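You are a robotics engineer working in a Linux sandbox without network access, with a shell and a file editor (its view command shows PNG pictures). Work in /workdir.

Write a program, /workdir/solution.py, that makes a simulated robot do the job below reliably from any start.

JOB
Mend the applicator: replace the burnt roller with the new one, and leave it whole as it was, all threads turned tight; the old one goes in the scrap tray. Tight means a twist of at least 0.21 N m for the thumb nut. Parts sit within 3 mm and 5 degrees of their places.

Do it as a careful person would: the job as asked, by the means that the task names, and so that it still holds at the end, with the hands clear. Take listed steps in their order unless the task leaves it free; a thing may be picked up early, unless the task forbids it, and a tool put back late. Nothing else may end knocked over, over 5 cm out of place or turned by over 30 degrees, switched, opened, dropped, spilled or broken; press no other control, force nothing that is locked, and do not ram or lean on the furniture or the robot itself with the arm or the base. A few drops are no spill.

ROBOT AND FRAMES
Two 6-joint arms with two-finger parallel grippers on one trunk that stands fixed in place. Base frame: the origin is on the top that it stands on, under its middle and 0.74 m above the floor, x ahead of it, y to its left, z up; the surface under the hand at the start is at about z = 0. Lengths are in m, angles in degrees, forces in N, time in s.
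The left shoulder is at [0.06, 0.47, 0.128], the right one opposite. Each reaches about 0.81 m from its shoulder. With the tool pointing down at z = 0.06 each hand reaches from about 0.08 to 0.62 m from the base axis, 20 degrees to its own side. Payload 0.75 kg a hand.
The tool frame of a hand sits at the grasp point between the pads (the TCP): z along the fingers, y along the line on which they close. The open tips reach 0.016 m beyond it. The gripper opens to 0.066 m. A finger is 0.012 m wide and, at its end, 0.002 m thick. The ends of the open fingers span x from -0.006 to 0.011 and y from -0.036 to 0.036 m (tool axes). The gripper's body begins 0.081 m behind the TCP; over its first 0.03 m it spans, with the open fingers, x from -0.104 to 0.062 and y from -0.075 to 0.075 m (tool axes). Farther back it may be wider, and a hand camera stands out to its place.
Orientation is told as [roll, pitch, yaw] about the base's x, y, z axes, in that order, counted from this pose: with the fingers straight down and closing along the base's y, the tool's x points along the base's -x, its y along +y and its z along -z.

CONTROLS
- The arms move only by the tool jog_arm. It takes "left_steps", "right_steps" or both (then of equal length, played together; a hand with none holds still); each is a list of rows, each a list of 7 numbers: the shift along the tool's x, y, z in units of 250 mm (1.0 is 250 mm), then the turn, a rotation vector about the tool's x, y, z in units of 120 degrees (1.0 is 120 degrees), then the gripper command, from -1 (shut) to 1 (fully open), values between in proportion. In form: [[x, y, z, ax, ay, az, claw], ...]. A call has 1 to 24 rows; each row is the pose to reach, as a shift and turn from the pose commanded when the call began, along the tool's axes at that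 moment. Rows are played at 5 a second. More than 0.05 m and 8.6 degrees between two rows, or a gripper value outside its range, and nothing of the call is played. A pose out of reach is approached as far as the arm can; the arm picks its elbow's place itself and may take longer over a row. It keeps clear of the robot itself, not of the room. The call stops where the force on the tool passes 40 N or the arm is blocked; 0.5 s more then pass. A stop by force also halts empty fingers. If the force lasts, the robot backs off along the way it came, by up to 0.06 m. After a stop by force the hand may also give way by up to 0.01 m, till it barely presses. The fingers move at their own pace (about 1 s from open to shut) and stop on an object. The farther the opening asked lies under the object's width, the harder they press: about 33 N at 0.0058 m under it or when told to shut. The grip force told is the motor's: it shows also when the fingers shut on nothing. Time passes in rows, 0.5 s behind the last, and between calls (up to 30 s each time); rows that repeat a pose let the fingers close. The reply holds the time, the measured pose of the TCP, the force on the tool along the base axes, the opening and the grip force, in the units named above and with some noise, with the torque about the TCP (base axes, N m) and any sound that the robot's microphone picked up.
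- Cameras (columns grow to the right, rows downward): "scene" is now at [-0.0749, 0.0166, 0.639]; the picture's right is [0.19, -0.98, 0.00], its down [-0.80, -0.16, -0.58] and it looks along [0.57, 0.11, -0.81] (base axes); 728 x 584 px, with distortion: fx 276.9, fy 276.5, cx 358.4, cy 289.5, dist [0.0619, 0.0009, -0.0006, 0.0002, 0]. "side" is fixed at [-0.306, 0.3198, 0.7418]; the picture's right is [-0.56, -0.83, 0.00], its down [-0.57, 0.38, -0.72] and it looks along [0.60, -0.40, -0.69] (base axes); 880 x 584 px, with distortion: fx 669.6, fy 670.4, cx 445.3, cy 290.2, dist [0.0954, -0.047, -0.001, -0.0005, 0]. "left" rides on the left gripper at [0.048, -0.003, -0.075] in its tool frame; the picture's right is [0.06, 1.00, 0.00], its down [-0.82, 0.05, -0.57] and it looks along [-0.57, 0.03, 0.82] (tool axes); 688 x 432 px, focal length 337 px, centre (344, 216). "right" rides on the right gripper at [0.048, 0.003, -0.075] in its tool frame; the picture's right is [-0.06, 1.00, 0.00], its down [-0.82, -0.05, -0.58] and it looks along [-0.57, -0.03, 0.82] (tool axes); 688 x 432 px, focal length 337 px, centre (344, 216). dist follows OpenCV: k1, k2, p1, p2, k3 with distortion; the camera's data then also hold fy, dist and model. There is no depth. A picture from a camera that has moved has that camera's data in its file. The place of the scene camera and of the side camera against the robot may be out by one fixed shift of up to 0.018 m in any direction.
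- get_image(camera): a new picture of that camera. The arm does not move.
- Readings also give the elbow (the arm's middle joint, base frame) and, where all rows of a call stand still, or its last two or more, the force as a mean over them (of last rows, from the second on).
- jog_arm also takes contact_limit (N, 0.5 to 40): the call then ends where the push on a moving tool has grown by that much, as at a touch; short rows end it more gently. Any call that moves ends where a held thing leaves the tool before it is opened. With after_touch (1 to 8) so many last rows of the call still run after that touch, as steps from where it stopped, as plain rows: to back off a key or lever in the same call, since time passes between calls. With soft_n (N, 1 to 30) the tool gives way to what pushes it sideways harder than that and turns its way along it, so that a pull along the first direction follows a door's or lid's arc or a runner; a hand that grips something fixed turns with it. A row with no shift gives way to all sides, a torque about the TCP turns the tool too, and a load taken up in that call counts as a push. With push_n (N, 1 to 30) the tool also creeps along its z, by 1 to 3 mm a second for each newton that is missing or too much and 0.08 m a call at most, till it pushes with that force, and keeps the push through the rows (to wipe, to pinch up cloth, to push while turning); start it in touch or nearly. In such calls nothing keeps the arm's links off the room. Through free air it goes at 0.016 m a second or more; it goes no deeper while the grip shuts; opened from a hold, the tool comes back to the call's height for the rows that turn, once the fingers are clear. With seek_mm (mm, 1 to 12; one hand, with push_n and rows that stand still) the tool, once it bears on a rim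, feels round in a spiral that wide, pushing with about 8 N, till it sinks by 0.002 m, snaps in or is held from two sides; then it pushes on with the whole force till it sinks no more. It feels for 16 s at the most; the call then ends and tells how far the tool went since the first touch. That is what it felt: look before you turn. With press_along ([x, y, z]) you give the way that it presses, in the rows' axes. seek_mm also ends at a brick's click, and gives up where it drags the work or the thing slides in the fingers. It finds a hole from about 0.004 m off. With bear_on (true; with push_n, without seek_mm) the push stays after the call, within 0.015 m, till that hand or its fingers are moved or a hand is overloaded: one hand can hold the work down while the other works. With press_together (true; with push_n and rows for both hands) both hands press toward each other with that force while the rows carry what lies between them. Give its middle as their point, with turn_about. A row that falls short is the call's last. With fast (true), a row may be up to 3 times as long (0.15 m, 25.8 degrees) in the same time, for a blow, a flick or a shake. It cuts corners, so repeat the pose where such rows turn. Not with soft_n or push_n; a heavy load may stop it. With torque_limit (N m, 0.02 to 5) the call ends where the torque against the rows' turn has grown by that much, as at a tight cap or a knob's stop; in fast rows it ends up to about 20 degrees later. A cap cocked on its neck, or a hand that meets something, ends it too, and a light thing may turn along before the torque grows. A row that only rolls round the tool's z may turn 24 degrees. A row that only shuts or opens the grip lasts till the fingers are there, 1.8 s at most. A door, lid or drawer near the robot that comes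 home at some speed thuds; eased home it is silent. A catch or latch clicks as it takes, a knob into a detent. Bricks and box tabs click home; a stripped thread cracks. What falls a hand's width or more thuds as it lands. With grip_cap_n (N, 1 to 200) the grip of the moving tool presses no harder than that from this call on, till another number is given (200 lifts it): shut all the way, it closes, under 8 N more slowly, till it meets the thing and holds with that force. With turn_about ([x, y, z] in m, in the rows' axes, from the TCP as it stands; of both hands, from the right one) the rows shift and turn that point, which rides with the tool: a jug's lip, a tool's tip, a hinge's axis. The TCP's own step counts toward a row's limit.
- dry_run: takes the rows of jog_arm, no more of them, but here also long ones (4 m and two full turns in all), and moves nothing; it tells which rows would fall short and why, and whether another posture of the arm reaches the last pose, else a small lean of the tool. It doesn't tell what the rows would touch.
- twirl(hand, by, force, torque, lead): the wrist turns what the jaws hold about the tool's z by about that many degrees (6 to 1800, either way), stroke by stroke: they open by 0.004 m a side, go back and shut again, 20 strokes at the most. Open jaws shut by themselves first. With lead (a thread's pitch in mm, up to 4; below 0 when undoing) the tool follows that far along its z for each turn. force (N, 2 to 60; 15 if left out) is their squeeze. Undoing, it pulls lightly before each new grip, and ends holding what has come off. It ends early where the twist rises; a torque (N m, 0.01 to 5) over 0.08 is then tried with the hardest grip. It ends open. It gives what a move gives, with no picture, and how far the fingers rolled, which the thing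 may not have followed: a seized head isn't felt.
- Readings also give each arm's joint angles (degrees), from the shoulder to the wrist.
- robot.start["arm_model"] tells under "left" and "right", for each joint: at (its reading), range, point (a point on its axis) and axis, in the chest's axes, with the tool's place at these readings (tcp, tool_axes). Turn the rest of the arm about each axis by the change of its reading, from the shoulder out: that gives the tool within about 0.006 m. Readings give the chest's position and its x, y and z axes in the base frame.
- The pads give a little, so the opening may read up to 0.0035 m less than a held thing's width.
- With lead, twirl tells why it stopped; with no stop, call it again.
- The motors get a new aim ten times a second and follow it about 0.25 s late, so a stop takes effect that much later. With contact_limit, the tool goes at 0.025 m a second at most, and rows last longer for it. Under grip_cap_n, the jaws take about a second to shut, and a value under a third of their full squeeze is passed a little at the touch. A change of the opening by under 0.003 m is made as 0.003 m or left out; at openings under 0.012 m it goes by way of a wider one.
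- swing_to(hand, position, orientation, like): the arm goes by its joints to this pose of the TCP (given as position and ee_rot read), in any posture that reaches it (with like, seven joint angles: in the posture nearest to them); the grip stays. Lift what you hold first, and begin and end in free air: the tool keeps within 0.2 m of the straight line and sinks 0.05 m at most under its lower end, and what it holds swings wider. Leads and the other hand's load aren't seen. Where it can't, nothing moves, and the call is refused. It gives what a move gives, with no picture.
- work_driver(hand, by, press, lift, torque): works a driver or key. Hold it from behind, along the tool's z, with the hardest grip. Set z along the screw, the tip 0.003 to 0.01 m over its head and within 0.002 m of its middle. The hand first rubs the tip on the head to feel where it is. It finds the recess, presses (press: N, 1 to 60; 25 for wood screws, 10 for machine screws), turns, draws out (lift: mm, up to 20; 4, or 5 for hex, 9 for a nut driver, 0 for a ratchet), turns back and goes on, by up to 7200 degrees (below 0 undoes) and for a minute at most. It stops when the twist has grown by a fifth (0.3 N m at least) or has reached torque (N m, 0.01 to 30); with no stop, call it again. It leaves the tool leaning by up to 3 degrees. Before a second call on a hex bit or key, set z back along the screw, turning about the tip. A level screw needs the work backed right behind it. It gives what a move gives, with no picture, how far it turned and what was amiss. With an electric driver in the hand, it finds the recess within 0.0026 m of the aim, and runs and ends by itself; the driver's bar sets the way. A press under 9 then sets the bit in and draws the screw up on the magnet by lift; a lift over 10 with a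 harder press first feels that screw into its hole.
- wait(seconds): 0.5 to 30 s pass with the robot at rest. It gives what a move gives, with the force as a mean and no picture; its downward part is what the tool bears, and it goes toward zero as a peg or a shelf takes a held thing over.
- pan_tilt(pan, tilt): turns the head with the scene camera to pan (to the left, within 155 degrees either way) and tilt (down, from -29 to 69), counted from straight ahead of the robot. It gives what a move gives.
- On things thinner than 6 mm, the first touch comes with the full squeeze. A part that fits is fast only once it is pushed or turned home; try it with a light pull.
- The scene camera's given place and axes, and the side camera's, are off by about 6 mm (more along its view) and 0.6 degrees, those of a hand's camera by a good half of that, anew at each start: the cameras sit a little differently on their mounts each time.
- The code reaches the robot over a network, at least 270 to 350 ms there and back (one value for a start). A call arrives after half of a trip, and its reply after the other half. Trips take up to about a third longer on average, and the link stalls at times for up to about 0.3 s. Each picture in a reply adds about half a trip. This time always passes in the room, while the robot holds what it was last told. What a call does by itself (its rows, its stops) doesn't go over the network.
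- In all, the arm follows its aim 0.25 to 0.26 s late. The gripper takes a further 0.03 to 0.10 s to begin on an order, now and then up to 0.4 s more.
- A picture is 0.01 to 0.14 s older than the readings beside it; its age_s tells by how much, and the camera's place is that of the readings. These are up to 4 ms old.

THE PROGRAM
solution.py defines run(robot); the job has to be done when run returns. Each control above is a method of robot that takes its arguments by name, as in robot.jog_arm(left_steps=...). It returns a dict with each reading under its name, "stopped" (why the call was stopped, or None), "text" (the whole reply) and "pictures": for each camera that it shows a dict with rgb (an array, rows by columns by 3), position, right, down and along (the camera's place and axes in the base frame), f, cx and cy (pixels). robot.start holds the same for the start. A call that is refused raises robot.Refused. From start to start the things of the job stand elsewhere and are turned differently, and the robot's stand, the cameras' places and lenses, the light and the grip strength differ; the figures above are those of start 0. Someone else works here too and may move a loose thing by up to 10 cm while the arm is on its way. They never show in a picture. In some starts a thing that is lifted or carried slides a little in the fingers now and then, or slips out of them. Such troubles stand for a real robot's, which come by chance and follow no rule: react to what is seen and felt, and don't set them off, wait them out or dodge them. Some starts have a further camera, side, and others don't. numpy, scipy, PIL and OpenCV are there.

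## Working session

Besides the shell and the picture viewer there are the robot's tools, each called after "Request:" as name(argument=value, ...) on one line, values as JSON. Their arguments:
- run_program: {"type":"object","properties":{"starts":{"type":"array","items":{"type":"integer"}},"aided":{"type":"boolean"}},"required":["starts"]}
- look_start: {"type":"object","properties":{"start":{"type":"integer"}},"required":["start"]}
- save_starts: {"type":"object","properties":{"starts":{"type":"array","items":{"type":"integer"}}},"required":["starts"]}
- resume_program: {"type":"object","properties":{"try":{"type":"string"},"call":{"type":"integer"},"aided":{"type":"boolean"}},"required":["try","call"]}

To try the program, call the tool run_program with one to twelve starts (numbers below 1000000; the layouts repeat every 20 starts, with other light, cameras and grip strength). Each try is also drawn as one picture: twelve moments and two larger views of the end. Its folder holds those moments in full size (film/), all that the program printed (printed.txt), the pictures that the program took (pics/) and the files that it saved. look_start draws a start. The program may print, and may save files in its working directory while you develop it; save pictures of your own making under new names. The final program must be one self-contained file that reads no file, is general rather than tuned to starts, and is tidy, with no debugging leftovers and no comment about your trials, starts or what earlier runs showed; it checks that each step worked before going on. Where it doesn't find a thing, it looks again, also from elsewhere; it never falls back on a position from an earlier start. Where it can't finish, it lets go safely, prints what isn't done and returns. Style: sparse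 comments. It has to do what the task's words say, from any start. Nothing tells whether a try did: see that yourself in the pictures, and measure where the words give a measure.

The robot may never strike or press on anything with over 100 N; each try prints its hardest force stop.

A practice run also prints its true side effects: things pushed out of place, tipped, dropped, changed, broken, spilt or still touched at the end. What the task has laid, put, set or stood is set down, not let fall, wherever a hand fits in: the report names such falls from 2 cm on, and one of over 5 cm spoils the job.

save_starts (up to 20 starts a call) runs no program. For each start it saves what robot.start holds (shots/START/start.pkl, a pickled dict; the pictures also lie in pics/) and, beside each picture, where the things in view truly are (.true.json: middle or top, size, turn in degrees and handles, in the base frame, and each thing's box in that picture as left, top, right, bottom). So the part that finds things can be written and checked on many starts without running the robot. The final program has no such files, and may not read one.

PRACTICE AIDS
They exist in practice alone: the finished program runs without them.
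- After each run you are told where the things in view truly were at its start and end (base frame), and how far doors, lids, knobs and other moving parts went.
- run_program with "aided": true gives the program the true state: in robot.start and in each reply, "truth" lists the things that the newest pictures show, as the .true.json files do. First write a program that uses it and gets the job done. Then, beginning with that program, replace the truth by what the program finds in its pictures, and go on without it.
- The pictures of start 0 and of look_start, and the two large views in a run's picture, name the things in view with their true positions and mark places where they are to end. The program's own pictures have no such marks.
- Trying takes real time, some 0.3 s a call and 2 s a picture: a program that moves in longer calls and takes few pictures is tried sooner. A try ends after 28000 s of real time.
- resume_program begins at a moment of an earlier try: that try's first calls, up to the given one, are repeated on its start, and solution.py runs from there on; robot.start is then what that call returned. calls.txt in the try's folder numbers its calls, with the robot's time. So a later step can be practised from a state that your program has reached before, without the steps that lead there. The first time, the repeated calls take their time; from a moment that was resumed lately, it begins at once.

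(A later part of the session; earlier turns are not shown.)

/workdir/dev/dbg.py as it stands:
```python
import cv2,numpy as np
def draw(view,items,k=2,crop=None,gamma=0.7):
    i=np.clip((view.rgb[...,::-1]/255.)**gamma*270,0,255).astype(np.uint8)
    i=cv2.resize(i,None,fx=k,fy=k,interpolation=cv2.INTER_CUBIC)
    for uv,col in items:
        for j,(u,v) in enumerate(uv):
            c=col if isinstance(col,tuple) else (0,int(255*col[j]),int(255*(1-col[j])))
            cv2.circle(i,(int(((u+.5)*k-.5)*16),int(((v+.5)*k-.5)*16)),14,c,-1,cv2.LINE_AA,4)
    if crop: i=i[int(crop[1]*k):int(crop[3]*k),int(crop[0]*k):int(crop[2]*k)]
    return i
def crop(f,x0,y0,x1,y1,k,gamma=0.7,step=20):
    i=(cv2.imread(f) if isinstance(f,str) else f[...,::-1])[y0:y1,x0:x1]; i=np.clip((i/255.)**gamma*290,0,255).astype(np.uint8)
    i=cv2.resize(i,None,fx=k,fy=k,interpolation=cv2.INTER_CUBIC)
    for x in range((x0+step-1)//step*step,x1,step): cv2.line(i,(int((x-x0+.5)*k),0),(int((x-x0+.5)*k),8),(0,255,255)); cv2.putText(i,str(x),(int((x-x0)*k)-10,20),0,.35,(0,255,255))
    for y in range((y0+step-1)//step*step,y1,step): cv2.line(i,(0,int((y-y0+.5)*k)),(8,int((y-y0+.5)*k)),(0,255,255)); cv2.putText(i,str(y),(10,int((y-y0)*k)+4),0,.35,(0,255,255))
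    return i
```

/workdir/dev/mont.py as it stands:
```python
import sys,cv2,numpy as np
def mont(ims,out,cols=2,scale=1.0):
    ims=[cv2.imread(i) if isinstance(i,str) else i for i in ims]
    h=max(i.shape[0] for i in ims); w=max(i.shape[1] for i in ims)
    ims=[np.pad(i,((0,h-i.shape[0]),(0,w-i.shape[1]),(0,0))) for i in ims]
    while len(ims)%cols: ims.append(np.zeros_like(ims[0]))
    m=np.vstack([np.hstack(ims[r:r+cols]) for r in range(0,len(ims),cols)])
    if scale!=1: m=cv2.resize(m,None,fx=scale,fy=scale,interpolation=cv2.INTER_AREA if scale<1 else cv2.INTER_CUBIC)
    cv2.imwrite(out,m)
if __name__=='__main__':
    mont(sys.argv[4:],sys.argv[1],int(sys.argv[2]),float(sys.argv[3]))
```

```bash
cd /workdir; cat src/h_job.py dev/harness.py dev/lib.py
```

```text
# ---------------------------------------------------------------- the job

STROKE = 220.
FEED = 0.00125 * STROKE / 360  # the nut's travel in one stroke
THREAD = 0.008  # how high above its seat the nut comes free
TIGHT = 0.38  # as the wrist reads it, friction included


class Job(Hands):
    def __init__(self, robot):
        super().__init__(robot)
        self.scrapped = self.loose = self.tight = False

    # ------------------------------------------------------------ the thread

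    def on_nut(self, arm, wrist, height=0.):
        """The tool over the seated nut, with the last joint at this angle."""
        T = raised(self.bench.machine.pose @ self.bench.nut.rest, height)
        return standing(*T[:3, 3], arm.bearing(T[:3, 3]) + arm.side * wrist) @ self.bench.nut.grasps[0]

    def see_nut(self, arm, wrist):
        nut = self.bench.nut
        self.calibrate(arm)
        arm.grip(nut.opening)
        self.travel(arm, self.on_nut(arm, wrist, 0.04))
        view = arm.look()
        self.sight(arm, view)
        rise = self.on_pins(view, nut)
        if rise is None:
            nut.lose()
            raise Trouble('the thumb nut is not on its stud')
        nut.rise = float(np.clip(rise, 0, THREAD))

    def grip_nut(self, arm, wrist, force):
        goal = self.on_nut(arm, wrist)
        if (np.abs(gap(arm.tool, goal)[:3]) > (1.5, 1.5, 2.5)).any():
            arm.move(raised(goal, 0.012), pace=10)
            arm.move(goal, pace=4)
        arm.grip(0, force)
        if abs(arm.width - self.bench.nut.width) > 0.004:
            raise Trouble('the fingers missed the thumb nut')

    def strokes(self, arm, way, count, force, **options):
        """Turn the nut down (way 1) or up (way -1). Tells whether it met its stop."""
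        nut, wrist = self.bench.nut, way * arm.side * STROKE / 2
        for stroke in range(count):
            if stroke:
                arm.roll(-way * STROKE)
            self.grip_nut(arm, wrist, force)
            stopped = arm.roll(way * STROKE, **options)
            arm.grip(nut.opening - 0.006)
            nut.rise = float(np.clip(nut.rise - way * FEED, 0, THREAD))
            if stopped:
                break
        arm.rise(0.03)
        return bool(stopped)

    def unscrew(self):
        arm, nut = self.nearest_arm(), self.bench.nut
        wrist = -arm.side * STROKE / 2
        self.see_nut(arm, wrist)
        self.strokes(arm, -1, int((THREAD - nut.rise) / FEED) + 2, 25)
        self.see_nut(arm, wrist)
        if nut.rise < THREAD - 0.0012:
            raise Trouble('the thumb nut is not loose')
        self.loose, nut.rise = True, THREAD

    def screw(self):
        arm, nut = self.nearest_arm(), self.bench.nut
        wrist = arm.side * STROKE / 2
        self.see_nut(arm, wrist)
        self.strokes(arm, 1, int(nut.rise / FEED) + 3, 15, torque_limit=0.1)
        self.see_nut(arm, wrist / 2)
        if nut.rise > 0.0012:
            raise Trouble('the thumb nut is not down')
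        self.grip_nut(arm, wrist / 2, 200)
        for _ in range(40):
            arm.roll(2)
            if arm.twist > TIGHT:
                self.tight = True
                break
        arm.grip(nut.opening)
        arm.rise(0.04)

    # ------------------------------------------------------------ the parts

    def fetch(self, part, ends, lift):
        plan = self.plan(part, ends, lift)
        if plan is None:
            raise Trouble(f'no hand can move the {part.name}')
        arm, grasp, start, end = plan
        self.take(arm, part, grasp, start)
        return arm, end @ inv(grasp)

    def park(self, part):
        near = 0.7 * self.bench.machine.pose[:2, 3] + 0.3 * self.nearest_arm().shoulder[:2]
        arm, place = self.fetch(part, self.free_spots(part, near), 0.06)
        self.travel(arm, raised(place @ inv(arm.hold), 0.06))
        self.see_hold(arm, arm.look())
        self.set_down(arm, place)

    def scrap(self):
        tray, part = self.bench.tray, self.bench.old
        arm, place = self.fetch(part, [raised(tray.pose, 0.004)], 0.07)
        for spread in (0.025, 0.008):
            place = standing(*tray.pose[:2, 3], tray.pose[2, 3] + 0.004, yaw_of(place))
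            self.travel(arm, raised(place @ inv(arm.hold), 0.07))
            view = arm.look()
            self.see_hold(arm, view)
            self.spot(arm, view, tray, spread)
        self.set_down(arm, standing(*tray.pose[:2, 3], tray.pose[2, 3] + 0.004, yaw_of(place)))
        self.scrapped = True

    def mount(self, part):
        bench = self.bench
        part.rise = THREAD if part is bench.nut else 0.
        entry = part.entry - part.rise
        arm, place = self.fetch(part, [bench.machine.pose @ part.rest], entry + 0.02)
        spin = standing(0, 0, 0, yaw_of(place) - yaw_of(bench.machine.pose) if part.round else 0)

        def tool(height=0.):
            return raised(bench.machine.pose @ part.rest @ spin @ inv(arm.hold), height)

        self.travel(arm, tool(entry + 0.02))
        for attempt in range(6):
            view = arm.look()
            self.see_hold(arm, view)
            self.sight(arm, view)
            for _ in range(4):
                arm.move(tool(entry + 0.011), pace=5)
                if norm(arm.move(tool(entry + 0.004), pace=4)[:2]) < 0.7:
                    break
                arm.move(tool(entry + 0.018), pace=8)
            else:
                arm.move(tool(entry + 0.004), pace=4)
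            if arm.lower(tool(), entry + 0.004, 0.003, 9) < 0.003:
                break
            arm.rise(tool(entry + 0.02)[2, 3] - arm.tool[2, 3], pace=8)
        else:
            raise Trouble(f'the {part.name} does not go on')
        self.let_go(arm, 0.05)
        part.seated = True
        view = arm.look()
        self.sight(arm, view)
        rise = self.on_pins(view, part)

    # ------------------------------------------------------------ order of work

    def next_step(self):
        bench = self.bench
        if self.calibration is None:
            return self.survey,
        for thing in (bench.tray, *bench.parts):
            if thing.pose is None:
                return self.search, thing
        if not self.scrapped:
            if bench.nut.seated:
                return (self.park, bench.nut) if self.loose else (self.unscrew,)
            return (self.park, bench.bridge) if bench.bridge.seated else (self.scrap,)
        for part in (bench.new, bench.bridge, bench.nut):
            if not part.seated:
                return self.mount, part
        return None if self.tight else (self.screw,)

    def recover(self, trouble):
        for arm in self.arms:
            if arm.held and not isinstance(trouble, Slip):
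                raise trouble
            arm.held = None
            if norm(gap(arm.tool, arm.rest)[:3]) > 40:
                arm.grip(max(arm.width + 0.015, 0.04))
                arm.rise(0.05)

    def do(self):
        troubles = 0
        while troubles < 5 and (step := self.next_step()):
            try:
                step[0](*step[1:])
            except Trouble as trouble:
                print(trouble)
                troubles += 1
                self.recover(trouble)
        for arm in self.arms:
            self.withdraw(arm)


def run(robot):
    Job(robot).do()


# ================================================================ development harness
import pickle, time as _time, traceback as _tb
np.set_printoptions(suppress=True, linewidth=200, precision=3)
NOTES = []; LOG = []; MOVES = []; VIEWS = []; STATE = {'n': 0, 'pic': 0, 'robot': None, 'job': None}
import builtins as _b
_out = open('detail.txt', 'w')
def print(*a, both=False):
    _b.print(*a, file=_out, flush=True)
    if both: _b.print(*a)
class Spy:
    def __init__(s, robot):
        s.r = robot; s.start = robot.start; s.Refused = robot.Refused; s.truth = robot.start.get('truth'); s.last = robot.start
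    def __getattr__(s, name):
        def call(**kw):
            r = getattr(s.r, name)(**kw); STATE['n'] += 1
            if name == 'get_image': STATE['pic'] += 1; s.truth = r.get('truth')
            else: s.last = r
            LOG.append((name, kw, {k: (v if k != 'pictures' else {c: {a: b for a, b in p.items() if a != 'rgb'} for c, p in v.items()}) for k, v in r.items()}))
            extra = [l for l in r['text'].split('\n') if 'sound' in l.lower() or 'heard' in l.lower()]
            if r.get('stopped') or extra:
                print('   #%d %s %s -> %s | %s' % (STATE['n'], name, {k: v for k, v in kw.items() if 'steps' not in k}, r.get('stopped'), extra))
            return r
        return call
NAMES = {'bridge': 'bearing bridge', 'leaflet': 'applicator leaflet'}
def truth(name):
    for t in STATE['robot'].truth or []:
        if t['name'] == NAMES.get(name, name) and 'centre' in t: return '%s z %s yaw %s tilt %s' % (t['centre'][:2], t['foot_top_z'], t['yaw'], t['tilt'])
    return ''
def overlay(view, items, k=1.5, gamma=0.8):
    i = np.clip((view.rgb[..., ::-1] / 255.) ** gamma * 260, 0, 255).astype(np.uint8)
    i = cv2.resize(i, None, fx=k, fy=k, interpolation=cv2.INTER_CUBIC)
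    for uv, col in items:
        for j, (u, v) in enumerate(uv):
            c = col if isinstance(col, tuple) else (0, int(255 * col[j]), int(255 * (1 - col[j])))
            cv2.circle(i, (int(((u + .5) * k - .5) * 16), int(((v + .5) * k - .5) * 16)), 18, c, -1, cv2.LINE_AA, 4)
    return i
def show(tag, fit):
    view = fit.view; view.fits = getattr(view, 'fits', []) + [fit]
    cv2.imwrite('v%03d.jpg' % getattr(view, 'n', STATE['n']), overlay(view, [(view.project(apply(f.T, f.points)), f.hits) for f in view.fits if f.count]))
def P(T): return '[%.1f %.1f %.1f | yaw %.1f lean %.1f]' % (*(T[:3, 3] / MM), yaw_of(T), min(lean_of(T), 180 - lean_of(T))) if T is not None else 'None'
def spy(cls, name, after=None, before=None):
    if not hasattr(cls, name): return
    f = getattr(cls, name)
    def g(self, *a, **k):
        if before: before(self, *a, **k)
        try: r = f(self, *a, **k)
        except Exception as e:
            if not getattr(e, 'told', 0): e.told = 1; NOTES.append('!! #%d %s in %s: %s' % (STATE['n'], type(e).__name__, name, e)); print(NOTES[-1])
            raise
        if after: after(self, r, *a, **k)
        return r
    setattr(cls, name, g)
def _moved(arm, r, path, free=True, **k):
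    MOVES.append((STATE['n'], arm.name, path[0], path[-1], arm.q, arm.aim, arm.way, arm.drift, free, arm.held and arm.held.name))
    print('   #%d %s to %s miss %s F %s w %.1f' % (STATE['n'], arm.name, P(arm.tool_at(path[-1])), np.round(gap(arm.tool_at(path[-1]), arm.tool), 1), STATE['robot'].last[arm.name + '_force'], arm.width / MM))
spy(Arm, 'follow', _moved)
spy(Arm, 'grip', lambda arm, r, width, *a: width or print('   #%d %s grip w %.1f F %.1f at %s' % (STATE['n'], arm.name, arm.width / MM, arm.squeeze, P(arm.tool))))
def _looked(arm, v):
    v.n = STATE['n']
    VIEWS.append(dict(n=STATE['n'], arm=arm.name, q=arm.q, camera=v.camera, tool=arm.tool, mount=arm.mount, width=arm.width, errors=arm.errors.copy(), held=arm.held and arm.held.name, hold=arm.hold,
                      poses={t.name: t.pose for t in STATE['job'].bench.things()}, seated=[p.name for p in STATE['job'].bench.parts if p.seated]))
spy(Arm, 'look', _looked)
spy(Arm, 'roll', lambda arm, r, a, *b, **k: (abs(a) < 50 or k or 0) and print('   #%d roll %.0f q7 %.1f twist %.2f w %.1f %s' % (STATE['n'], a, arm.q[5], arm.twist, arm.width / MM, P(arm.tool))))
spy(Arm, 'lower', lambda arm, r, *a, **k: print('  #%d lower ends %.1f above' % (STATE['n'], r / MM)))
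spy(Hands, 'on_pins', lambda s, r, view, part: _fit('on_pins ' + part.name, s.last, '%s -> %s true %s' % (s.last.count and np.round(s.last.tint(), 2), r, truth(part.name))))
def _fit(tag, fit, more=''):
    if fit is None: return print('  #%d %s: none' % (STATE['n'], tag))
    if not fit.count: return print('  #%d %s: empty' % (STATE['n'], tag))
    show(tag, fit); print('  #%d %s q %.2f n %d x %s %s %s' % (STATE['n'], tag, fit.quality, fit.count, np.round(fit.x, 1), '' if tag.startswith('hold') else P(fit.pose), more))
spy(Hands, 'sight', lambda s, r, arm, view, *a, **k: _fit('sight ' + arm.name, r, np.round(gap(s.calibration.place(), r.pose), 1)))
spy(Hands, 'spot', lambda s, r, arm, view, thing, *a, **k: getattr(thing, 'seated', 0) or _fit('spot ' + thing.name, r, '%s true %s' % (np.round(r.tint(), 2), truth(thing.name))))
spy(Hands, 'see_hold', lambda s, r, arm, view, *a, **k: _fit('hold ' + arm.held.name, r, 'in tool %s %s true %s' % (np.round(arm.hold[:3, 3] / MM, 1), np.round(arm.hold[:3, 2], 3), truth(arm.held.name)) + ' is ' + P(arm.tool @ arm.hold)))
spy(Bench, 'find', lambda s, r, view, thing, *a, **k: _fit('find ' + thing.name, r, 'true ' + truth(thing.name)))
spy(Hands, 'plan', lambda s, r, part, *a, **k: print('  plan', part.name, r and (r[0].name, P(r[-2]), P(r[-1]))))
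for _n in STEPS if 'STEPS' in globals() else ('survey', 'search', 'unscrew', 'screw', 'tighten', 'park', 'scrap', 'mount', 'take', 'set_down', 'let_go', 'travel', 'calibrate', 'insert', 'recover', 'inspect', 'stand_up', 'fetch'):
    spy(Job, _n, before=None if _n in ('travel', 'calibrate') else lambda s, *a, _n=_n, **k: print('== #%d t=%.0f %s %s' % (STATE['n'], STATE['robot'].last['time'], _n, ' '.join(x.name for x in a if hasattr(x, 'name')))))
spy(Job, '__init__', lambda s, *a: STATE.update(job=s))
_run = run
def run(robot):
    t0 = _time.process_time(); STATE['robot'] = Spy(robot)
    try: _run(STATE['robot'])
    except Exception as e: print(_tb.format_exc()); NOTES.append('CRASH %r' % e)
    finally:
        pickle.dump(dict(log=LOG, moves=MOVES, views=VIEWS), open('log.pkl', 'wb'))
        print('\n'.join(NOTES), both=True)
        print('calls', STATE['n'], 'pictures', STATE['pic'], 'cpu %.0f' % (_time.process_time() - t0), 'time', STATE['robot'].last['time'], both=True)
import glob,pickle,sys
for _f in sorted(glob.glob('/workdir/src/[a-y]_*.py')): exec(compile(open(_f).read(),_f,'exec'))
np.set_printoptions(suppress=True,linewidth=200)
from dbg import draw,crop
from mont import mont
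def rot(rpy): return Rotation.from_euler('xyz', rpy, degrees=True).as_matrix() @ FINGERS_DOWN
import json
def load_views(run):
    D=pickle.load(open(f'/workdir/runs/{run}/log.pkl','rb')); out=[]
    files=[f for f in sorted(glob.glob(f'/workdir/runs/{run}/pics/*.png')) if not f.split('/')[-1].startswith('000')]
    pics=[(i+1,r) for i,(name,kw,r) in enumerate(D['log']) if name=='get_image']
    assert len(files)==len(pics),(len(files),len(pics))
    byn={w['n']:w for w in D['views']}
    for f,(n,r) in zip(files,pics):
        c,p=list(r['pictures'].items())[0]; p=dict(p); p['rgb']=cv2.imread(f)[...,::-1]
        v=View(p); v.n,v.file,v.name,v.truth=n,f,c,r.get('truth')
        if n in byn:
            w=byn[n]; v.__dict__.update({k:w[k] for k in w if k!='n'}); v.blind=finger_mask(v,w['mount'],w['width'])
        out.append(v)
    return out
def true_things(s,cam='scene'):
    t=json.load(open(glob.glob(f'/workdir/shots/{s}/pics/*{cam}*.true.json')[0]))['things']
    return {x['name']:x for x in t if 'centre' in x}
WHOLE=MACHINE+placed(ROLLER,standing(0,0,.034))+placed(BRIDGE,standing(0,-.035,.087))+placed(NUT,standing(0,-.046,.099))
```

Request:
run_program(starts=[1,6,7,9,10,11,13,14], aided=true)

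```text
start 1: the program ran to its end; ended at 228 s after 100 calls; force stops 0; side effects: none; picture: runs/018_start1/film.png
truly, at the start (base frame, m): new roller middle [0.19, -0.222, 0.026], turned 37.0 degrees; bearing bridge middle [0.28, -0.075, 0.093], turned -90.0 degrees; thumb nut middle [0.28, -0.086, 0.109], turned -90.0 degrees; burnt roller middle [0.28, -0.04, 0.06], turned -90.0 degrees; scrap tray top [0.198, 0.196, 0.004], turned -82.0 degrees; applicator leaflet middle [0.455, -0.173, 0.133], turned -93.0 degrees; scrap tray middle [0.198, 0.196, 0.015], turned -82.0 degrees
truly, at the end (base frame, m): new roller middle [0.19, -0.222, 0.026], turned 37.0 degrees; bearing bridge middle [0.28, -0.075, 0.093], turned -90.0 degrees; thumb nut middle [0.085, -0.168, 0.01], turned 18.0 degrees; burnt roller middle [0.28, -0.04, 0.06], turned -90.0 degrees; scrap tray top [0.198, 0.196, 0.004], turned -82.0 degrees; scrap tray middle [0.198, 0.196, 0.015], turned -82.0 degrees; applicator leaflet middle [0.455, -0.173, 0.133], turned -93.0 degrees
!! #89 Trouble in fetch: no hand can move the bridge
!! #91 Trouble in fetch: no hand can move the bridge
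!! #93 Trouble in fetch: no hand can move the bridge
!! #95 Trouble in fetch: no hand can move the bridge
!! #97 Trouble in fetch: no hand can move the bridge
calls 100 pictures 9 cpu 9 time 228.1

start 6: the program ran to its end; ended at 453 s after 249 calls; force stops 0; side effects: glue bridge is still touched; picture: runs/018_start6/film.png
truly, at the start (base frame, m): new roller middle [0.264, -0.206, 0.026], turned -175.0 degrees; bearing bridge middle [0.28, -0.075, 0.093], turned -90.0 degrees; thumb nut middle [0.28, -0.086, 0.109], turned -90.0 degrees; burnt roller middle [0.28, -0.04, 0.06], turned -90.0 degrees; scrap tray top [0.241, 0.249, 0.004], turned -101.0 degrees; applicator leaflet middle [0.473, 0.037, 0.133], turned -91.0 degrees; scrap tray middle [0.241, 0.249, 0.015], turned -101.0 degrees
truly, at the end (base frame, m): new roller middle [0.28, -0.04, 0.06], turned -135.0 degrees; bearing bridge middle [0.282, -0.069, 0.145], turned -90.0 degrees; thumb nut middle [0.144, -0.232, 0.01], turned -15.0 degrees; burnt roller middle [0.241, 0.247, 0.03], turned -56.0 degrees; scrap tray top [0.241, 0.249, 0.004], turned -101.0 degrees; applicator leaflet middle [0.473, 0.037, 0.133], turned -91.0 degrees; scrap tray middle [0.241, 0.249, 0.015], turned -101.0 degrees
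!! #249 Trouble in sight: the right hand does not make out the applicator
CRASH Trouble('the right hand does not make out the applicator')
calls 249 pictures 32 cpu 18 time 452.2

start 7: the program ran to its end; ended at 613 s after 318 calls; force stops 0; side effects: none; picture: runs/018_start7/film.png
truly, at the start (base frame, m): new roller middle [0.112, -0.057, 0.026], turned 33.0 degrees; bearing bridge middle [0.23, -0.025, 0.093], turned -90.0 degrees; thumb nut middle [0.23, -0.036, 0.109], turned -90.0 degrees; burnt roller middle [0.23, 0.01, 0.06], turned -90.0 degrees; scrap tray top [0.171, 0.282, 0.004], turned -105.0 degrees; applicator leaflet middle [0.448, -0.089, 0.133], turned -80.0 degrees; scrap tray middle [0.171, 0.282, 0.015], turned -105.0 degrees
truly, at the end (base frame, m): new roller middle [0.23, 0.01, 0.06], turned 20.0 degrees; bearing bridge middle [0.23, -0.025, 0.093], turned -90.0 degrees; thumb nut middle [0.23, -0.036, 0.109], turned -13.0 degrees; burnt roller middle [0.171, 0.28, 0.03], turned -46.0 degrees; scrap tray top [0.171, 0.282, 0.004], turned -105.0 degrees; scrap tray middle [0.171, 0.282, 0.015], turned -105.0 degrees; applicator leaflet middle [0.448, -0.089, 0.133], turned -80.0 degrees
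!! #196 Slip in follow: the bridge slipped from the fingers
calls 318 pictures 41 cpu 26 time 612.6

start 9: the program ran to its end; ended at 272 s after 125 calls; force stops 0; side effects: burnt roller is still touched; picture: runs/018_start9/film.png
truly, at the start (base frame, m): new roller middle [0.339, 0.062, 0.026], turned 139.0 degrees; bearing bridge middle [0.23, -0.075, 0.093], turned -90.0 degrees; thumb nut middle [0.23, -0.086, 0.109], turned -90.0 degrees; burnt roller middle [0.23, -0.04, 0.06], turned -90.0 degrees; scrap tray top [0.32, 0.237, 0.004], turned -119.0 degrees; scrap tray middle [0.32, 0.237, 0.015], turned -119.0 degrees; applicator leaflet middle [0.542, 0.085, 0.133], turned -94.0 degrees
truly, at the end (base frame, m): new roller middle [0.339, 0.062, 0.026], turned 139.0 degrees; bearing bridge middle [0.241, -0.3, 0.006], turned -121.0 degrees; thumb nut middle [0.12, -0.237, 0.01], turned 18.0 degrees; burnt roller middle [0.305, 0.241, 0.092], turned -60.0 degrees; scrap tray top [0.32, 0.237, 0.004], turned -119.0 degrees; scrap tray middle [0.32, 0.237, 0.015], turned -119.0 degrees; applicator leaflet middle [0.542, 0.085, 0.133], turned -94.0 degrees
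!! #125 Trouble in spot: the scrap tray is not where it was
CRASH Trouble('the scrap tray is not where it was')
calls 125 pictures 18 cpu 15 time 271.6

start 10: the program ran to its end; ended at 614 s after 308 calls; force stops 0; side effects: none; picture: runs/018_start10/film.png
truly, at the start (base frame, m): new roller middle [0.097, -0.004, 0.026], turned 153.0 degrees; bearing bridge middle [0.28, -0.025, 0.093], turned -90.0 degrees; thumb nut middle [0.28, -0.036, 0.109], turned -90.0 degrees; burnt roller middle [0.28, 0.01, 0.06], turned -90.0 degrees; scrap tray top [0.34, 0.311, 0.004], turned -77.0 degrees; scrap tray middle [0.34, 0.311, 0.015], turned -77.0 degrees; applicator leaflet middle [0.562, 0.008, 0.133], turned -86.0 degrees
truly, at the end (base frame, m): new roller middle [0.28, 0.01, 0.06], turned -150.0 degrees; bearing bridge middle [0.28, -0.025, 0.093], turned -90.0 degrees; thumb nut middle [0.28, -0.036, 0.109], turned 13.0 degrees; burnt roller middle [0.341, 0.309, 0.03], turned -31.0 degrees; scrap tray top [0.341, 0.31, 0.004], turned -77.0 degrees; scrap tray middle [0.341, 0.31, 0.015], turned -77.0 degrees

calls 308 pictures 36 cpu 20 time 613.8

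start 11: the program ran to its end; ended at 581 s after 300 calls; force stops 0; side effects: none; picture: runs/018_start11/film.png
truly, at the start (base frame, m): new roller middle [0.349, -0.231, 0.026], turned -160.0 degrees; bearing bridge middle [0.23, -0.075, 0.093], turned -90.0 degrees; thumb nut middle [0.23, -0.086, 0.109], turned -90.0 degrees; burnt roller middle [0.23, -0.04, 0.06], turned -90.0 degrees; scrap tray top [0.206, 0.249, 0.004], turned -76.0 degrees; applicator leaflet middle [0.469, 0.041, 0.133], turned -95.0 degrees; scrap tray middle [0.206, 0.249, 0.015], turned -76.0 degrees
truly, at the end (base frame, m): new roller middle [0.23, -0.04, 0.06], turned -143.0 degrees; bearing bridge middle [0.23, -0.075, 0.093], turned -90.0 degrees; thumb nut middle [0.23, -0.086, 0.109], turned 14.0 degrees; burnt roller middle [0.205, 0.244, 0.03], turned -47.0 degrees; scrap tray top [0.206, 0.249, 0.004], turned -76.0 degrees; scrap tray middle [0.206, 0.249, 0.015], turned -76.0 degrees; applicator leaflet middle [0.469, 0.041, 0.133], turned -95.0 degrees

calls 300 pictures 37 cpu 20 time 580.8

start 13: the program ran to its end; ended at 338 s after 157 calls; force stops 0; side effects: none; picture: runs/018_start13/film.png
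truly, at the start (base frame, m): new roller middle [0.038, -0.13, 0.026], turned 144.0 degrees; bearing bridge middle [0.28, -0.075, 0.093], turned -90.0 degrees; thumb nut middle [0.28, -0.086, 0.109], turned -90.0 degrees; burnt roller middle [0.28, -0.04, 0.06], turned -90.0 degrees; scrap tray top [0.356, 0.253, 0.004], turned -67.0 degrees; applicator leaflet middle [0.559, -0.139, 0.133], turned -83.0 degrees; scrap tray middle [0.356, 0.253, 0.015], turned -67.0 degrees
truly, at the end (base frame, m): new roller middle [0.038, -0.13, 0.026], turned 144.0 degrees; bearing bridge middle [0.284, -0.324, 0.006], turned -120.0 degrees; thumb nut middle [0.163, -0.236, 0.01], turned 0.0 degrees; burnt roller middle [0.28, -0.04, 0.06], turned -87.0 degrees; scrap tray top [0.356, 0.253, 0.004], turned -67.0 degrees; scrap tray middle [0.356, 0.253, 0.015], turned -67.0 degrees
!! #125 Slip in follow: the burnt roller slipped from the fingers
!! #133 Trouble in spot: the burnt roller is not where it was
!! #140 Trouble in spot: the burnt roller is not where it was
!! #147 Trouble in spot: the burnt roller is not where it was
!! #154 Trouble in spot: the burnt roller is not where it was
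calls 157 pictures 24 cpu 20 time 338.2

start 14: the program ran to its end; ended at 602 s after 312 calls; force stops 0; side effects: none; picture: runs/018_start14/film.png
truly, at the start (base frame, m): new roller middle [0.259, -0.234, 0.026], turned -48.0 degrees; bearing bridge middle [0.28, -0.075, 0.093], turned -90.0 degrees; thumb nut middle [0.28, -0.086, 0.109], turned -90.0 degrees; burnt roller middle [0.28, -0.04, 0.06], turned -90.0 degrees; scrap tray top [0.287, 0.258, 0.004], turned -87.0 degrees; applicator leaflet middle [0.484, 0.01, 0.133], turned -84.0 degrees; scrap tray middle [0.287, 0.258, 0.015], turned -87.0 degrees
truly, at the end (base frame, m): new roller middle [0.28, -0.04, 0.06], turned -14.0 degrees; bearing bridge middle [0.28, -0.075, 0.093], turned -90.0 degrees; thumb nut middle [0.28, -0.086, 0.109], turned 8.0 degrees; burnt roller middle [0.29, 0.256, 0.03], turned -42.0 degrees; scrap tray top [0.287, 0.258, 0.004], turned -87.0 degrees; scrap tray middle [0.287, 0.258, 0.015], turned -87.0 degrees

calls 312 pictures 37 cpu 20 time 602.1
```

```bash
cd /workdir/runs; echo ---- 6; tail -32 018_start6/detail.txt | cut -c1-230; echo ---- 9; grep -v "^   #" 018_start9/detail.txt | head -24 | cut -c1-200; grep -v "^   #" 018_start9/detail.txt | tail -32 | head -18 | cut -c1-230; echo ---- 13;  grep -v "^   #" 018_start13/detail.txt | tail -40 | head -24 | cut -c1-230
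```

```text
---- 6
    try: _run(STATE['robot'])
         ~~~~^^^^^^^^^^^^^^^^
  File "solution.py", line 1344, in run
    Job(robot).do()
    ~~~~~~~~~~~~~^^
  File "solution.py", line 1338, in do
    self.recover(trouble)
    ~~~~~~~~~~~~^^^^^^^^^
  File "solution.py", line 1392, in g
    try: r = f(self, *a, **k)
             ~^^^^^^^^^^^^^^^
  File "solution.py", line 1324, in recover
    raise trouble
  File "solution.py", line 1334, in do
    step[0](*step[1:])
    ~~~~~~~^^^^^^^^^^^
  File "solution.py", line 1392, in g
    try: r = f(self, *a, **k)
             ~^^^^^^^^^^^^^^^
  File "solution.py", line 1284, in mount
    self.sight(arm, view)
    ~~~~~~~~~~^^^^^^^^^^^
  File "solution.py", line 1392, in g
    try: r = f(self, *a, **k)
             ~^^^^^^^^^^^^^^^
  File "solution.py", line 954, in sight
    raise Trouble(f'the {arm.name} hand does not make out the applicator')
<run_path>.Trouble: the right hand does not make out the applicator

!! #249 Trouble in sight: the right hand does not make out the applicator
CRASH Trouble('the right hand does not make out the applicator')
calls 249 pictures 32 cpu 18 time 452.2
---- 9
== #0 t=0 survey 
  #5 find applicator q 0.64 n 410 x [-0.5  0.5  2.1 -0.   0.1 -0.5] [216.9 -39.9 2.1 | yaw -0.5 lean 0.1] true 
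  #5 find leaflet q 0.93 n 144 x [-0.8 -3.4 -0.5  0.5  0.4  3. ] [436.5 89.5 -0.5 | yaw -94.0 lean 0.6] true 
  #5 find scrap tray q 0.73 n 72 x [ 2.9 -4.9 -1.8  0.   0.1 -0. ] [309.2 236.5 -1.8 | yaw 60.0 lean 0.1] true [0.32, 0.237] z [0.0, 0.03] yaw -119.0 tilt 0
  #5 find new roller q 0.83 n 59 x [-0.2 -0.2 -0.2 -0.  -0.   0. ] [326.5 61.7 -0.2 | yaw 0.0 lean 0.0] true [0.339, 0.062] z [0.0, 0.052] yaw 139.0 tilt 0
== #5 t=9 unscrew 
  #7 sight right q 0.68 n 682 x [17.2 10.   4.   1.6 -2.6 -0.2] [218.1 -38.6 -0.0 | yaw -0.5 lean 0.0] [ 0.  0. -0.  0. -0.  0.]
  #9 sight right q 0.66 n 610 x [ 0.3  1.2 -0.5  0.3 -0.3  0.1] [219.0 -40.4 -0.2 | yaw 0.0 lean 0.1] [ 0.2  0.3 -0.2  0.1 -0.1  0. ]
  #11 sight right q 0.64 n 685 x [-0.9  0.8 -0.5 -0.1 -0.3  0.1] [218.3 -42.0 -0.4 | yaw 0.2 lean 0.1] [-0.2  0.2 -0.4 -0.1 -0.1  0.1]
  #14 sight right q 0.62 n 436 x [-0.7  0.5 -0.5 -0.2  0.1  0.1] [218.2 -40.6 -0.3 | yaw 0.1 lean 0.1] [-0.3  0.2 -0.3 -0.1  0.   0.1]
  #14 on_pins thumb nut q 0.68 n 101 x [-0.   0.  -0.4  0.1 -0.   0. ] [218.3 -86.5 98.3 | yaw 0.1 lean 0.0] [-1.78 -0.05 -0.19] -> -0.0004310532781439159 true [0.23, -0.086] z [0.099, 0.119] yaw -90.
  #68 sight right q 0.61 n 412 x [ 0.2  0.4 -0.3 -0.  -0.1 -0. ] [219.0 -40.3 -0.2 | yaw 0.0 lean 0.1] [ 0.2  0.2 -0.2 -0.  -0.  -0. ]
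  #68 on_pins thumb nut q 0.75 n 101 x [-0.1 -0.1  7.1  0.2 -0.   0. ] [218.8 -86.4 105.9 | yaw 0.0 lean 0.1] [-1.8  -0.06 -0.18] -> 0.007106876930957339 true [0.23, -0.086] z [0.107, 0.127] yaw 19.0 
== #68 t=164 park thumb nut
== #68 t=164 fetch thumb nut
  plan thumb nut ('right', '[218.9 -86.3 126.8 | yaw -90.0 lean 0.1]', '[110.0 -240.0 20.0 | yaw -90.0 lean 0.0]')
== #68 t=164 take right thumb nut
  #72 sight right q 0.70 n 558 x [-0.1 -0.3 -0.5  0.4 -0.1 -0.1] [219.1 -39.9 -0.4 | yaw -0.0 lean 0.3] [ 0.1  0.2 -0.4  0.3 -0.1 -0.1]
  #78 hold thumb nut q 0.68 n 113 x [ 0.3 -0.   0.4  0.   0.4  0. ]  in tool [ 0.6 -0.  20.6] [-0.008  0.002 -1.   ] true [0.229, -0.086] z [0.13, 0.15] yaw 19.0 tilt 0 is [218.0 -87.3 129.8 | yaw 90.
  #80 hold thumb nut q 0.77 n 113 x [ 0.3 -0.  -0.4  0.   0.4  0. ]  in tool [ 1.  -0.  20.2] [-0.016  0.002 -1.   ] true [0.12, -0.239] z [0.06, 0.08] yaw 19.0 tilt 0 is [110.4 -240.9 59.1 | yaw 89.6
== #80 t=187 set_down right
  #86 lower ends -0.4 above
== #86 t=196 let_go right
== #88 t=200 park bridge
    try: _run(STATE['robot'])
         ~~~~^^^^^^^^^^^^^^^^
  File "solution.py", line 1344, in run
    Job(robot).do()
    ~~~~~~~~~~~~~^^
  File "solution.py", line 1338, in do
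    self.recover(trouble)
    ~~~~~~~~~~~~^^^^^^^^^
  File "solution.py", line 1392, in g
    try: r = f(self, *a, **k)
             ~^^^^^^^^^^^^^^^
  File "solution.py", line 1324, in recover
    raise trouble
  File "solution.py", line 1334, in do
    step[0](*step[1:])
    ~~~~~~~^^^^^^^^^^^
  File "solution.py", line 1392, in g
    try: r = f(self, *a, **k)
---- 13
  #133 find burnt roller: none
!! #133 Trouble in spot: the burnt roller is not where it was
the burnt roller is not where it was
== #133 t=288 recover 
== #135 t=292 search burnt roller
  #137 find burnt roller q 0.38 n 53 x [-5.4 -2.6 -0.5  0.  -0.   0. ] [313.8 177.8 -0.5 | yaw 0.0 lean 0.0] true [0.28, -0.04] z [0.034, 0.086] yaw -87.0 tilt 0
== #137 t=295 scrap 
== #137 t=295 fetch burnt roller
  plan burnt roller ('left', '[316.7 178.6 36.5 | yaw -165.0 lean 0.0]', '[378.5 253.6 40.3 | yaw 172.0 lean 0.1]')
== #137 t=295 take left burnt roller
  #140 find burnt roller: none
!! #140 Trouble in spot: the burnt roller is not where it was
the burnt roller is not where it was
== #140 t=302 recover 
== #142 t=306 search burnt roller
  #144 find burnt roller q 0.38 n 53 x [-5.5 -2.7 -0.5  0.  -0.   0. ] [313.7 177.7 -0.5 | yaw 0.0 lean 0.0] true [0.28, -0.04] z [0.034, 0.086] yaw -87.0 tilt 0
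== #144 t=310 scrap 
== #144 t=310 fetch burnt roller
  plan burnt roller ('left', '[316.6 178.4 36.5 | yaw -165.0 lean 0.0]', '[378.5 253.6 40.3 | yaw 172.0 lean 0.1]')
== #144 t=310 take left burnt roller
  #147 find burnt roller: none
!! #147 Trouble in spot: the burnt roller is not where it was
the burnt roller is not where it was
== #147 t=316 recover 
```

View /workdir/runs/018_start6/v249.jpg

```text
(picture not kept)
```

```bash
cd /workdir/runs; grep -n "mount bridge" 018_start6/detail.txt; awk '/mount bridge/{f=1} f' 018_start6/detail.txt | grep -v "^ *File\|^    " | head -40 | cut -c1-250; echo; awk '/== .* scrap/{f=1} f' 018_start9/detail.txt | grep -v "^ *File\|^    " | head -30 | cut -c1-250; ls 018_start9/*.jpg | tail -4
```

```text
178:== #188 t=364 mount bridge
== #188 t=364 mount bridge
== #188 t=364 fetch bridge
  plan bridge ('right', '[303.9 -352.0 18.0 | yaw -150.0 lean 0.0]', '[275.5 -58.1 104.6 | yaw -90.1 lean 0.1]')
== #188 t=364 take right bridge
   #190 right to [303.9 -352.0 108.0 | yaw -150.0 lean 0.0] miss [-2.   0.   3.7  0.1 -0.4  0.4] F [1.8, 2.3, 5.9] w 65.6
  #191 spot bridge q 0.88 n 96 x [-1.3  5.3  0.4  0.  -0.   0.4] [294.0 -356.3 0.4 | yaw -59.6 lean 0.0] [-0.63  0.21  0.64] true [0.296, -0.358] z [0.0, 0.012] yaw -150.0 tilt 0
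   #192 right to [307.8 -348.2 73.4 | yaw -149.6 lean 0.0] miss [-0.7  0.6  1.1  0.1 -0.4 -0.1] F [2.6, 0.3, 6.0] w 65.6
  #193 spot bridge q 0.88 n 115 x [ 0.2 -0.3  0.5  0.1  0.  -0.1] [293.8 -356.6 0.9 | yaw -59.7 lean 0.1] [-0.66  0.21  0.65] true [0.296, -0.358] z [0.0, 0.012] yaw -150.0 tilt 0
   #194 right to [307.6 -348.5 54.0 | yaw -149.7 lean 0.1] miss [ 0.1  0.8  1.6  0.1 -0.4 -0. ] F [2.6, 0.8, 6.2] w 65.6
   #195 right to [307.6 -348.5 31.0 | yaw -149.7 lean 0.1] miss [ 0.6  0.5  0.9  0.1 -0.4 -0.1] F [2.6, 2.4, 6.3] w 65.6
   #196 right to [307.6 -348.5 19.0 | yaw -149.7 lean 0.1] miss [ 0.7  0.1  0.1 -0.  -0.3 -0.1] F [2.6, 0.9, 6.2] w 65.6
   #197 right grip w 25.6 F 32.6 at [307.8 -348.3 19.0 | yaw -149.7 lean 0.4]
   #198 right to [307.8 -348.3 69.0 | yaw -149.7 lean 0.4] miss [-0.2  0.3 -1.3 -0.1  0.4  0. ] F [-1.5, 0.9, -11.7] w 25.6
  #199 hold bridge q 0.88 n 171 x [ 1.6 -0.2 -0.3  0.1 -0.1 -0. ]  in tool [17.9 -0.2 17.7] [-0.003  0.002 -1.   ] true [0.296, -0.358] z [0.048, 0.061] yaw -149.0 tilt 0 is [292.2 -357.1 50.0 | yaw -59.6 lean 0.2]
   #200 right to [275.3 -56.2 150.4 | yaw -90.2 lean 0.3] miss [ 1.  -0.1 -3.  -0.1  0.4  0.1] F [-8.1, -15.5, -7.8] w 25.6
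  #201 hold bridge q 0.89 n 170 x [ 0.   0.2  0.  -0.  -0.4 -0.2]  in tool [17.8 -0.1 17.8] [ 0.004  0.001 -1.   ] true [0.281, -0.074] z [0.13, 0.143] yaw -90.0 tilt 1 is [276.2 -74.0 129.5 | yaw 0.1 lean 0.6]
  #201 sight right q 0.69 n 204 x [ 0.4  0.8 -0.3  0.   0.3  0.1] [275.3 -38.5 -0.3 | yaw -0.0 lean 0.3] [-0.1  0.7 -0.3  0.   0.3  0.1]
   #202 right to [275.8 -55.6 141.5 | yaw -90.2 lean 0.4] miss [ 1.6  1.2 -1.8 -0.   0.   0.1] F [2.0, 4.6, 3.7] w 25.6
   #203 right to [275.8 -55.6 134.5 | yaw -90.2 lean 0.4] miss [ 0.5  0.2  0.1 -0.1  0.   0.1] F [9.2, 17.0, 1.8] w 25.6
   #204 right to [275.8 -55.6 131.5 | yaw -90.2 lean 0.4] miss [ 0.2  0.4 -1.2  0.2 -0.1  0.2] F [10.0, 18.0, 0.2] w 25.6
   #205 right to [275.8 -55.6 128.5 | yaw -90.2 lean 0.4] miss [-0.   0.6  0.2  0.2 -0.2  0.2] F [2.8, 5.1, 8.3] w 25.6
   #206 right to [275.8 -55.6 125.5 | yaw -90.2 lean 0.4] miss [-0.   0.5  2.3  0.3 -0.2  0.2] F [3.8, 8.3, 10.1] w 25.6
   #207 right to [275.8 -55.6 122.5 | yaw -90.2 lean 0.4] miss [-0.   0.9  2.6  0.5 -0.3  0.1] F [3.5, 10.0, 10.8] w 25.6
   #208 right to [275.8 -55.6 119.5 | yaw -90.2 lean 0.4] miss [ 0.2  1.1  4.6  0.6 -0.3  0.1] F [3.3, 6.9, 10.1] w 25.6
   #209 right to [275.8 -55.6 116.5 | yaw -90.2 lean 0.4] miss [-0.1  0.9  5.3  0.7 -0.4  0.1] F [1.5, 6.1, 11.8] w 25.6
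   #210 right to [275.8 -55.6 113.5 | yaw -90.2 lean 0.4] miss [ 0.3  0.7  6.3  0.8 -0.4  0.1] F [2.8, 5.5, 12.4] w 25.6
   #211 right to [275.8 -55.6 110.5 | yaw -90.2 lean 0.4] miss [ 0.1  1.   7.9  1.  -0.5  0.1] F [2.9, 6.8, 15.2] w 25.6
  #211 lower ends 13.9 above
   #212 right to [275.9 -54.6 150.5 | yaw -90.1 lean 0.7] miss [-1.1  0.3 -1.8 -0.3  0.2  0.1] F [-1.5, -1.2, -10.9] w 25.6
  #213 hold bridge q 0.83 n 169 x [-0.8  0.  -0.7  0.1 19.3  0.5]  in tool [20.   0.1 11.3] [-0.326  0.001 -0.945] true [0.28, -0.072] z [0.122, 0.165] yaw -90.0 tilt 19 is [274.7 -74.3 137.2 | yaw -0.3 lean 18.6]
  #213 sight right q 0.70 n 181 x [-0.1 -0.5 -0.4  0.6 -0.2 -0.1] [275.5 -38.9 -0.2 | yaw -0.2 lean 0.6] [ 0.2  0.4 -0.2  0.6 -0.2 -0.1]
   #214 right to [275.1 -59.6 140.8 | yaw -89.8 lean 19.6] miss [-0.2 -1.7  0.3 -0.2 -0.2  0. ] F [8.9, 15.1, -0.8] w 25.6
   #215 right to [275.1 -59.6 133.8 | yaw -89.8 lean 19.6] miss [-0.  -1.1 -1.6 -0.1 -0.1  0. ] F [-2.0, -1.9, -0.7] w 25.6
   #216 right to [275.1 -59.6 147.8 | yaw -89.8 lean 19.6] miss [-0.6 -1.3  1.5 -0.1 -0.  -0.1] F [-0.4, -1.0, -10.7] w 25.6
   #217 right to [275.1 -59.6 140.8 | yaw -89.8 lean 19.6] miss [-0.1 -0.9 -0.4  0.2 -0.1 -0.1] F [1.5, 4.2, 3.9] w 25.6
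   #218 right to [275.1 -59.6 133.8 | yaw -89.8 lean 19.6] miss [-0.4 -0.1 -0.9 -0.1  0.2  0.2] F [2.6, 2.9, 3.1] w 25.6
   #219 right to [275.1 -59.7 130.8 | yaw -89.8 lean 19.6] miss [-0.2  0.2 -0.8 -0.1  0.1 -0.1] F [2.9, 3.1, 3.0] w 25.6
   #220 right to [275.1 -59.7 127.8 | yaw -89.8 lean 19.6] miss [ 0.5  0.4  1.1  0.  -0.  -0.1] F [1.3, 4.2, 6.8] w 25.6
   #221 right to [275.1 -59.6 124.8 | yaw -89.8 lean 19.6] miss [ 0.6  0.8  3.2  0.3 -0.1 -0.3] F [1.7, 2.7, 8.0] w 25.6
   #222 right to [275.1 -59.6 121.8 | yaw -89.8 lean 19.6] miss [ 1.   1.3  5.7  0.5 -0.2 -0.3] F [0.7, 2.9, 10.9] w 25.6

== #107 t=232 scrap 
== #107 t=232 fetch burnt roller
  plan burnt roller ('left', '[220.2 -42.2 71.8 | yaw 105.1 lean 9.8]', '[311.1 234.7 39.7 | yaw 135.0 lean 10.0]')
== #107 t=232 take left burnt roller
   #108 right to [150.0 -280.0 260.0 | yaw -135.0 lean 0.0] miss [-0.2 -0.5 -0.1 -0.  -0.1  0.1] F [1.9, 0.3, -8.0] w 45.6
   #109 left to [202.2 -1.9 210.0 | yaw 106.8 lean 0.0] miss [-0.2  0.1  1.4 -0.   0.1  0.2] F [-7.2, 23.8, -10.6] w 66.0
  #110 sight left q 0.59 n 619 x [13.6 10.6 -1.4  2.5  0.6 -1.2] [228.0 -44.4 0.1 | yaw -1.0 lean 0.1] [-0.   0.1  0.1  0.1  0.  -0. ]
   #111 left to [197.2 -18.5 180.0 | yaw 157.4 lean 0.0] miss [-0.2  0.4 -2.2  0.3 -0.  -0.2] F [1.1, -3.3, 4.0] w 66.0
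  #112 sight left q 0.59 n 686 x [-0.3 -0.7 -1.  -0.1 -0.1 -0.1] [227.4 -43.9 -0.5 | yaw -1.0 lean 0.1] [-0.  -0.3 -0.5 -0.1 -0.1 -0. ]
   #113 left to [231.9 -27.9 165.0 | yaw 57.4 lean 0.0] miss [-0.4  0.2  1.1  0.1 -0.1  0.1] F [-7.8, 19.6, -6.8] w 66.0
  #114 sight left q 0.62 n 611 x [ 1.4  0.   0.3 -0.1 -0.3  0.2] [227.3 -43.7 0.2 | yaw -0.7 lean 0.1] [ 0.6 -0.   0.2 -0.  -0.1  0.1]
   #116 left to [227.9 -46.2 121.7 | yaw 105.1 lean 10.0] miss [ 0.4  0.1  0.6  0.  -0.1 -0.2] F [8.7, -23.0, 2.8] w 56.1
  #117 sight left q 0.59 n 611 x [-0.6  1.3 -0.3 -0.   0.1 -0.1] [227.1 -44.9 -0.2 | yaw -0.9 lean 0.1] [-0.3  0.5 -0.2  0.   0.1 -0. ]
   #118 left to [227.9 -47.4 106.3 | yaw 105.2 lean 10.0] miss [ 0.1 -0.   1.7 -0.1 -0.2 -0.2] F [2.4, -2.9, 6.6] w 56.1
   #119 left to [227.9 -47.4 83.3 | yaw 105.2 lean 10.0] miss [-0.4  0.6  0.7 -0.1 -0.2  0.2] F [0.8, -2.7, 5.4] w 56.1
   #120 left to [227.9 -47.4 71.3 | yaw 105.2 lean 10.0] miss [-0.3  0.3  1.  -0.2 -0.2  0.2] F [-0.2, -3.5, 6.2] w 56.1
   #121 left grip w 34.7 F 33.0 at [227.5 -47.1 72.2 | yaw 105.3 lean 10.2]
   #122 left to [227.5 -47.1 156.2 | yaw 105.3 lean 10.2] miss [-0.3  0.7 -9.   0.8  0.2 -0.2] F [-0.5, 1.2, -12.5] w 34.7
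  #123 hold burnt roller q 0.76 n 266 x [ 0.7 -0.1 -0.4 -0.1 -0.4  0.1]  in tool [ 9.5 -0.  37.1] [-0.17  -0.    -0.985] true [0.23, -0.039] z [0.109, 0.161] yaw -90.0 tilt 0 is [226.3 -43.2 109.1 | yaw -75.1 lean 0.4]
   #124 left to [311.3 234.4 110.3 | yaw 135.2 lean 9.8] miss [-1.7 -1.8 -4.2  0.5  0.4 -0.2] F [10.4, -10.9, -3.2] w 34.7
  #125 hold burnt roller q 0.79 n 265 x [-0.   0.   0.   0.  -0.1 -0. ]  in tool [ 9.4 -0.  37.1] [-0.168  0.    -0.986] true [0.305, 0.241] z [0.066, 0.119] yaw -60.0 tilt 1 is [307.3 234.9 68.0 | yaw -45.2 lean 0.5]
  #125 find scrap tray: none
!! #125 Trouble in spot: the scrap tray is not where it was
the scrap tray is not where it was
== #125 t=272 recover 
Traceback (most recent call last):
<run_path>.Trouble: the scrap tray is not where it was

!! #125 Trouble in spot: the scrap tray is not where it was
CRASH Trouble('the scrap tray is not where it was')
018_start9/v114.jpg
018_start9/v117.jpg
018_start9/v123.jpg
018_start9/v125.jpg
```

```bash
cd /workdir; python3 - <<'E'
import cv2,numpy as np
a=cv2.imread('runs/018_start6/v201.jpg'); b=cv2.imread('runs/018_start9/v125.jpg')
cv2.imwrite('dev/m.png',np.vstack([a,b]))
E
```

```text
(no output)
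```

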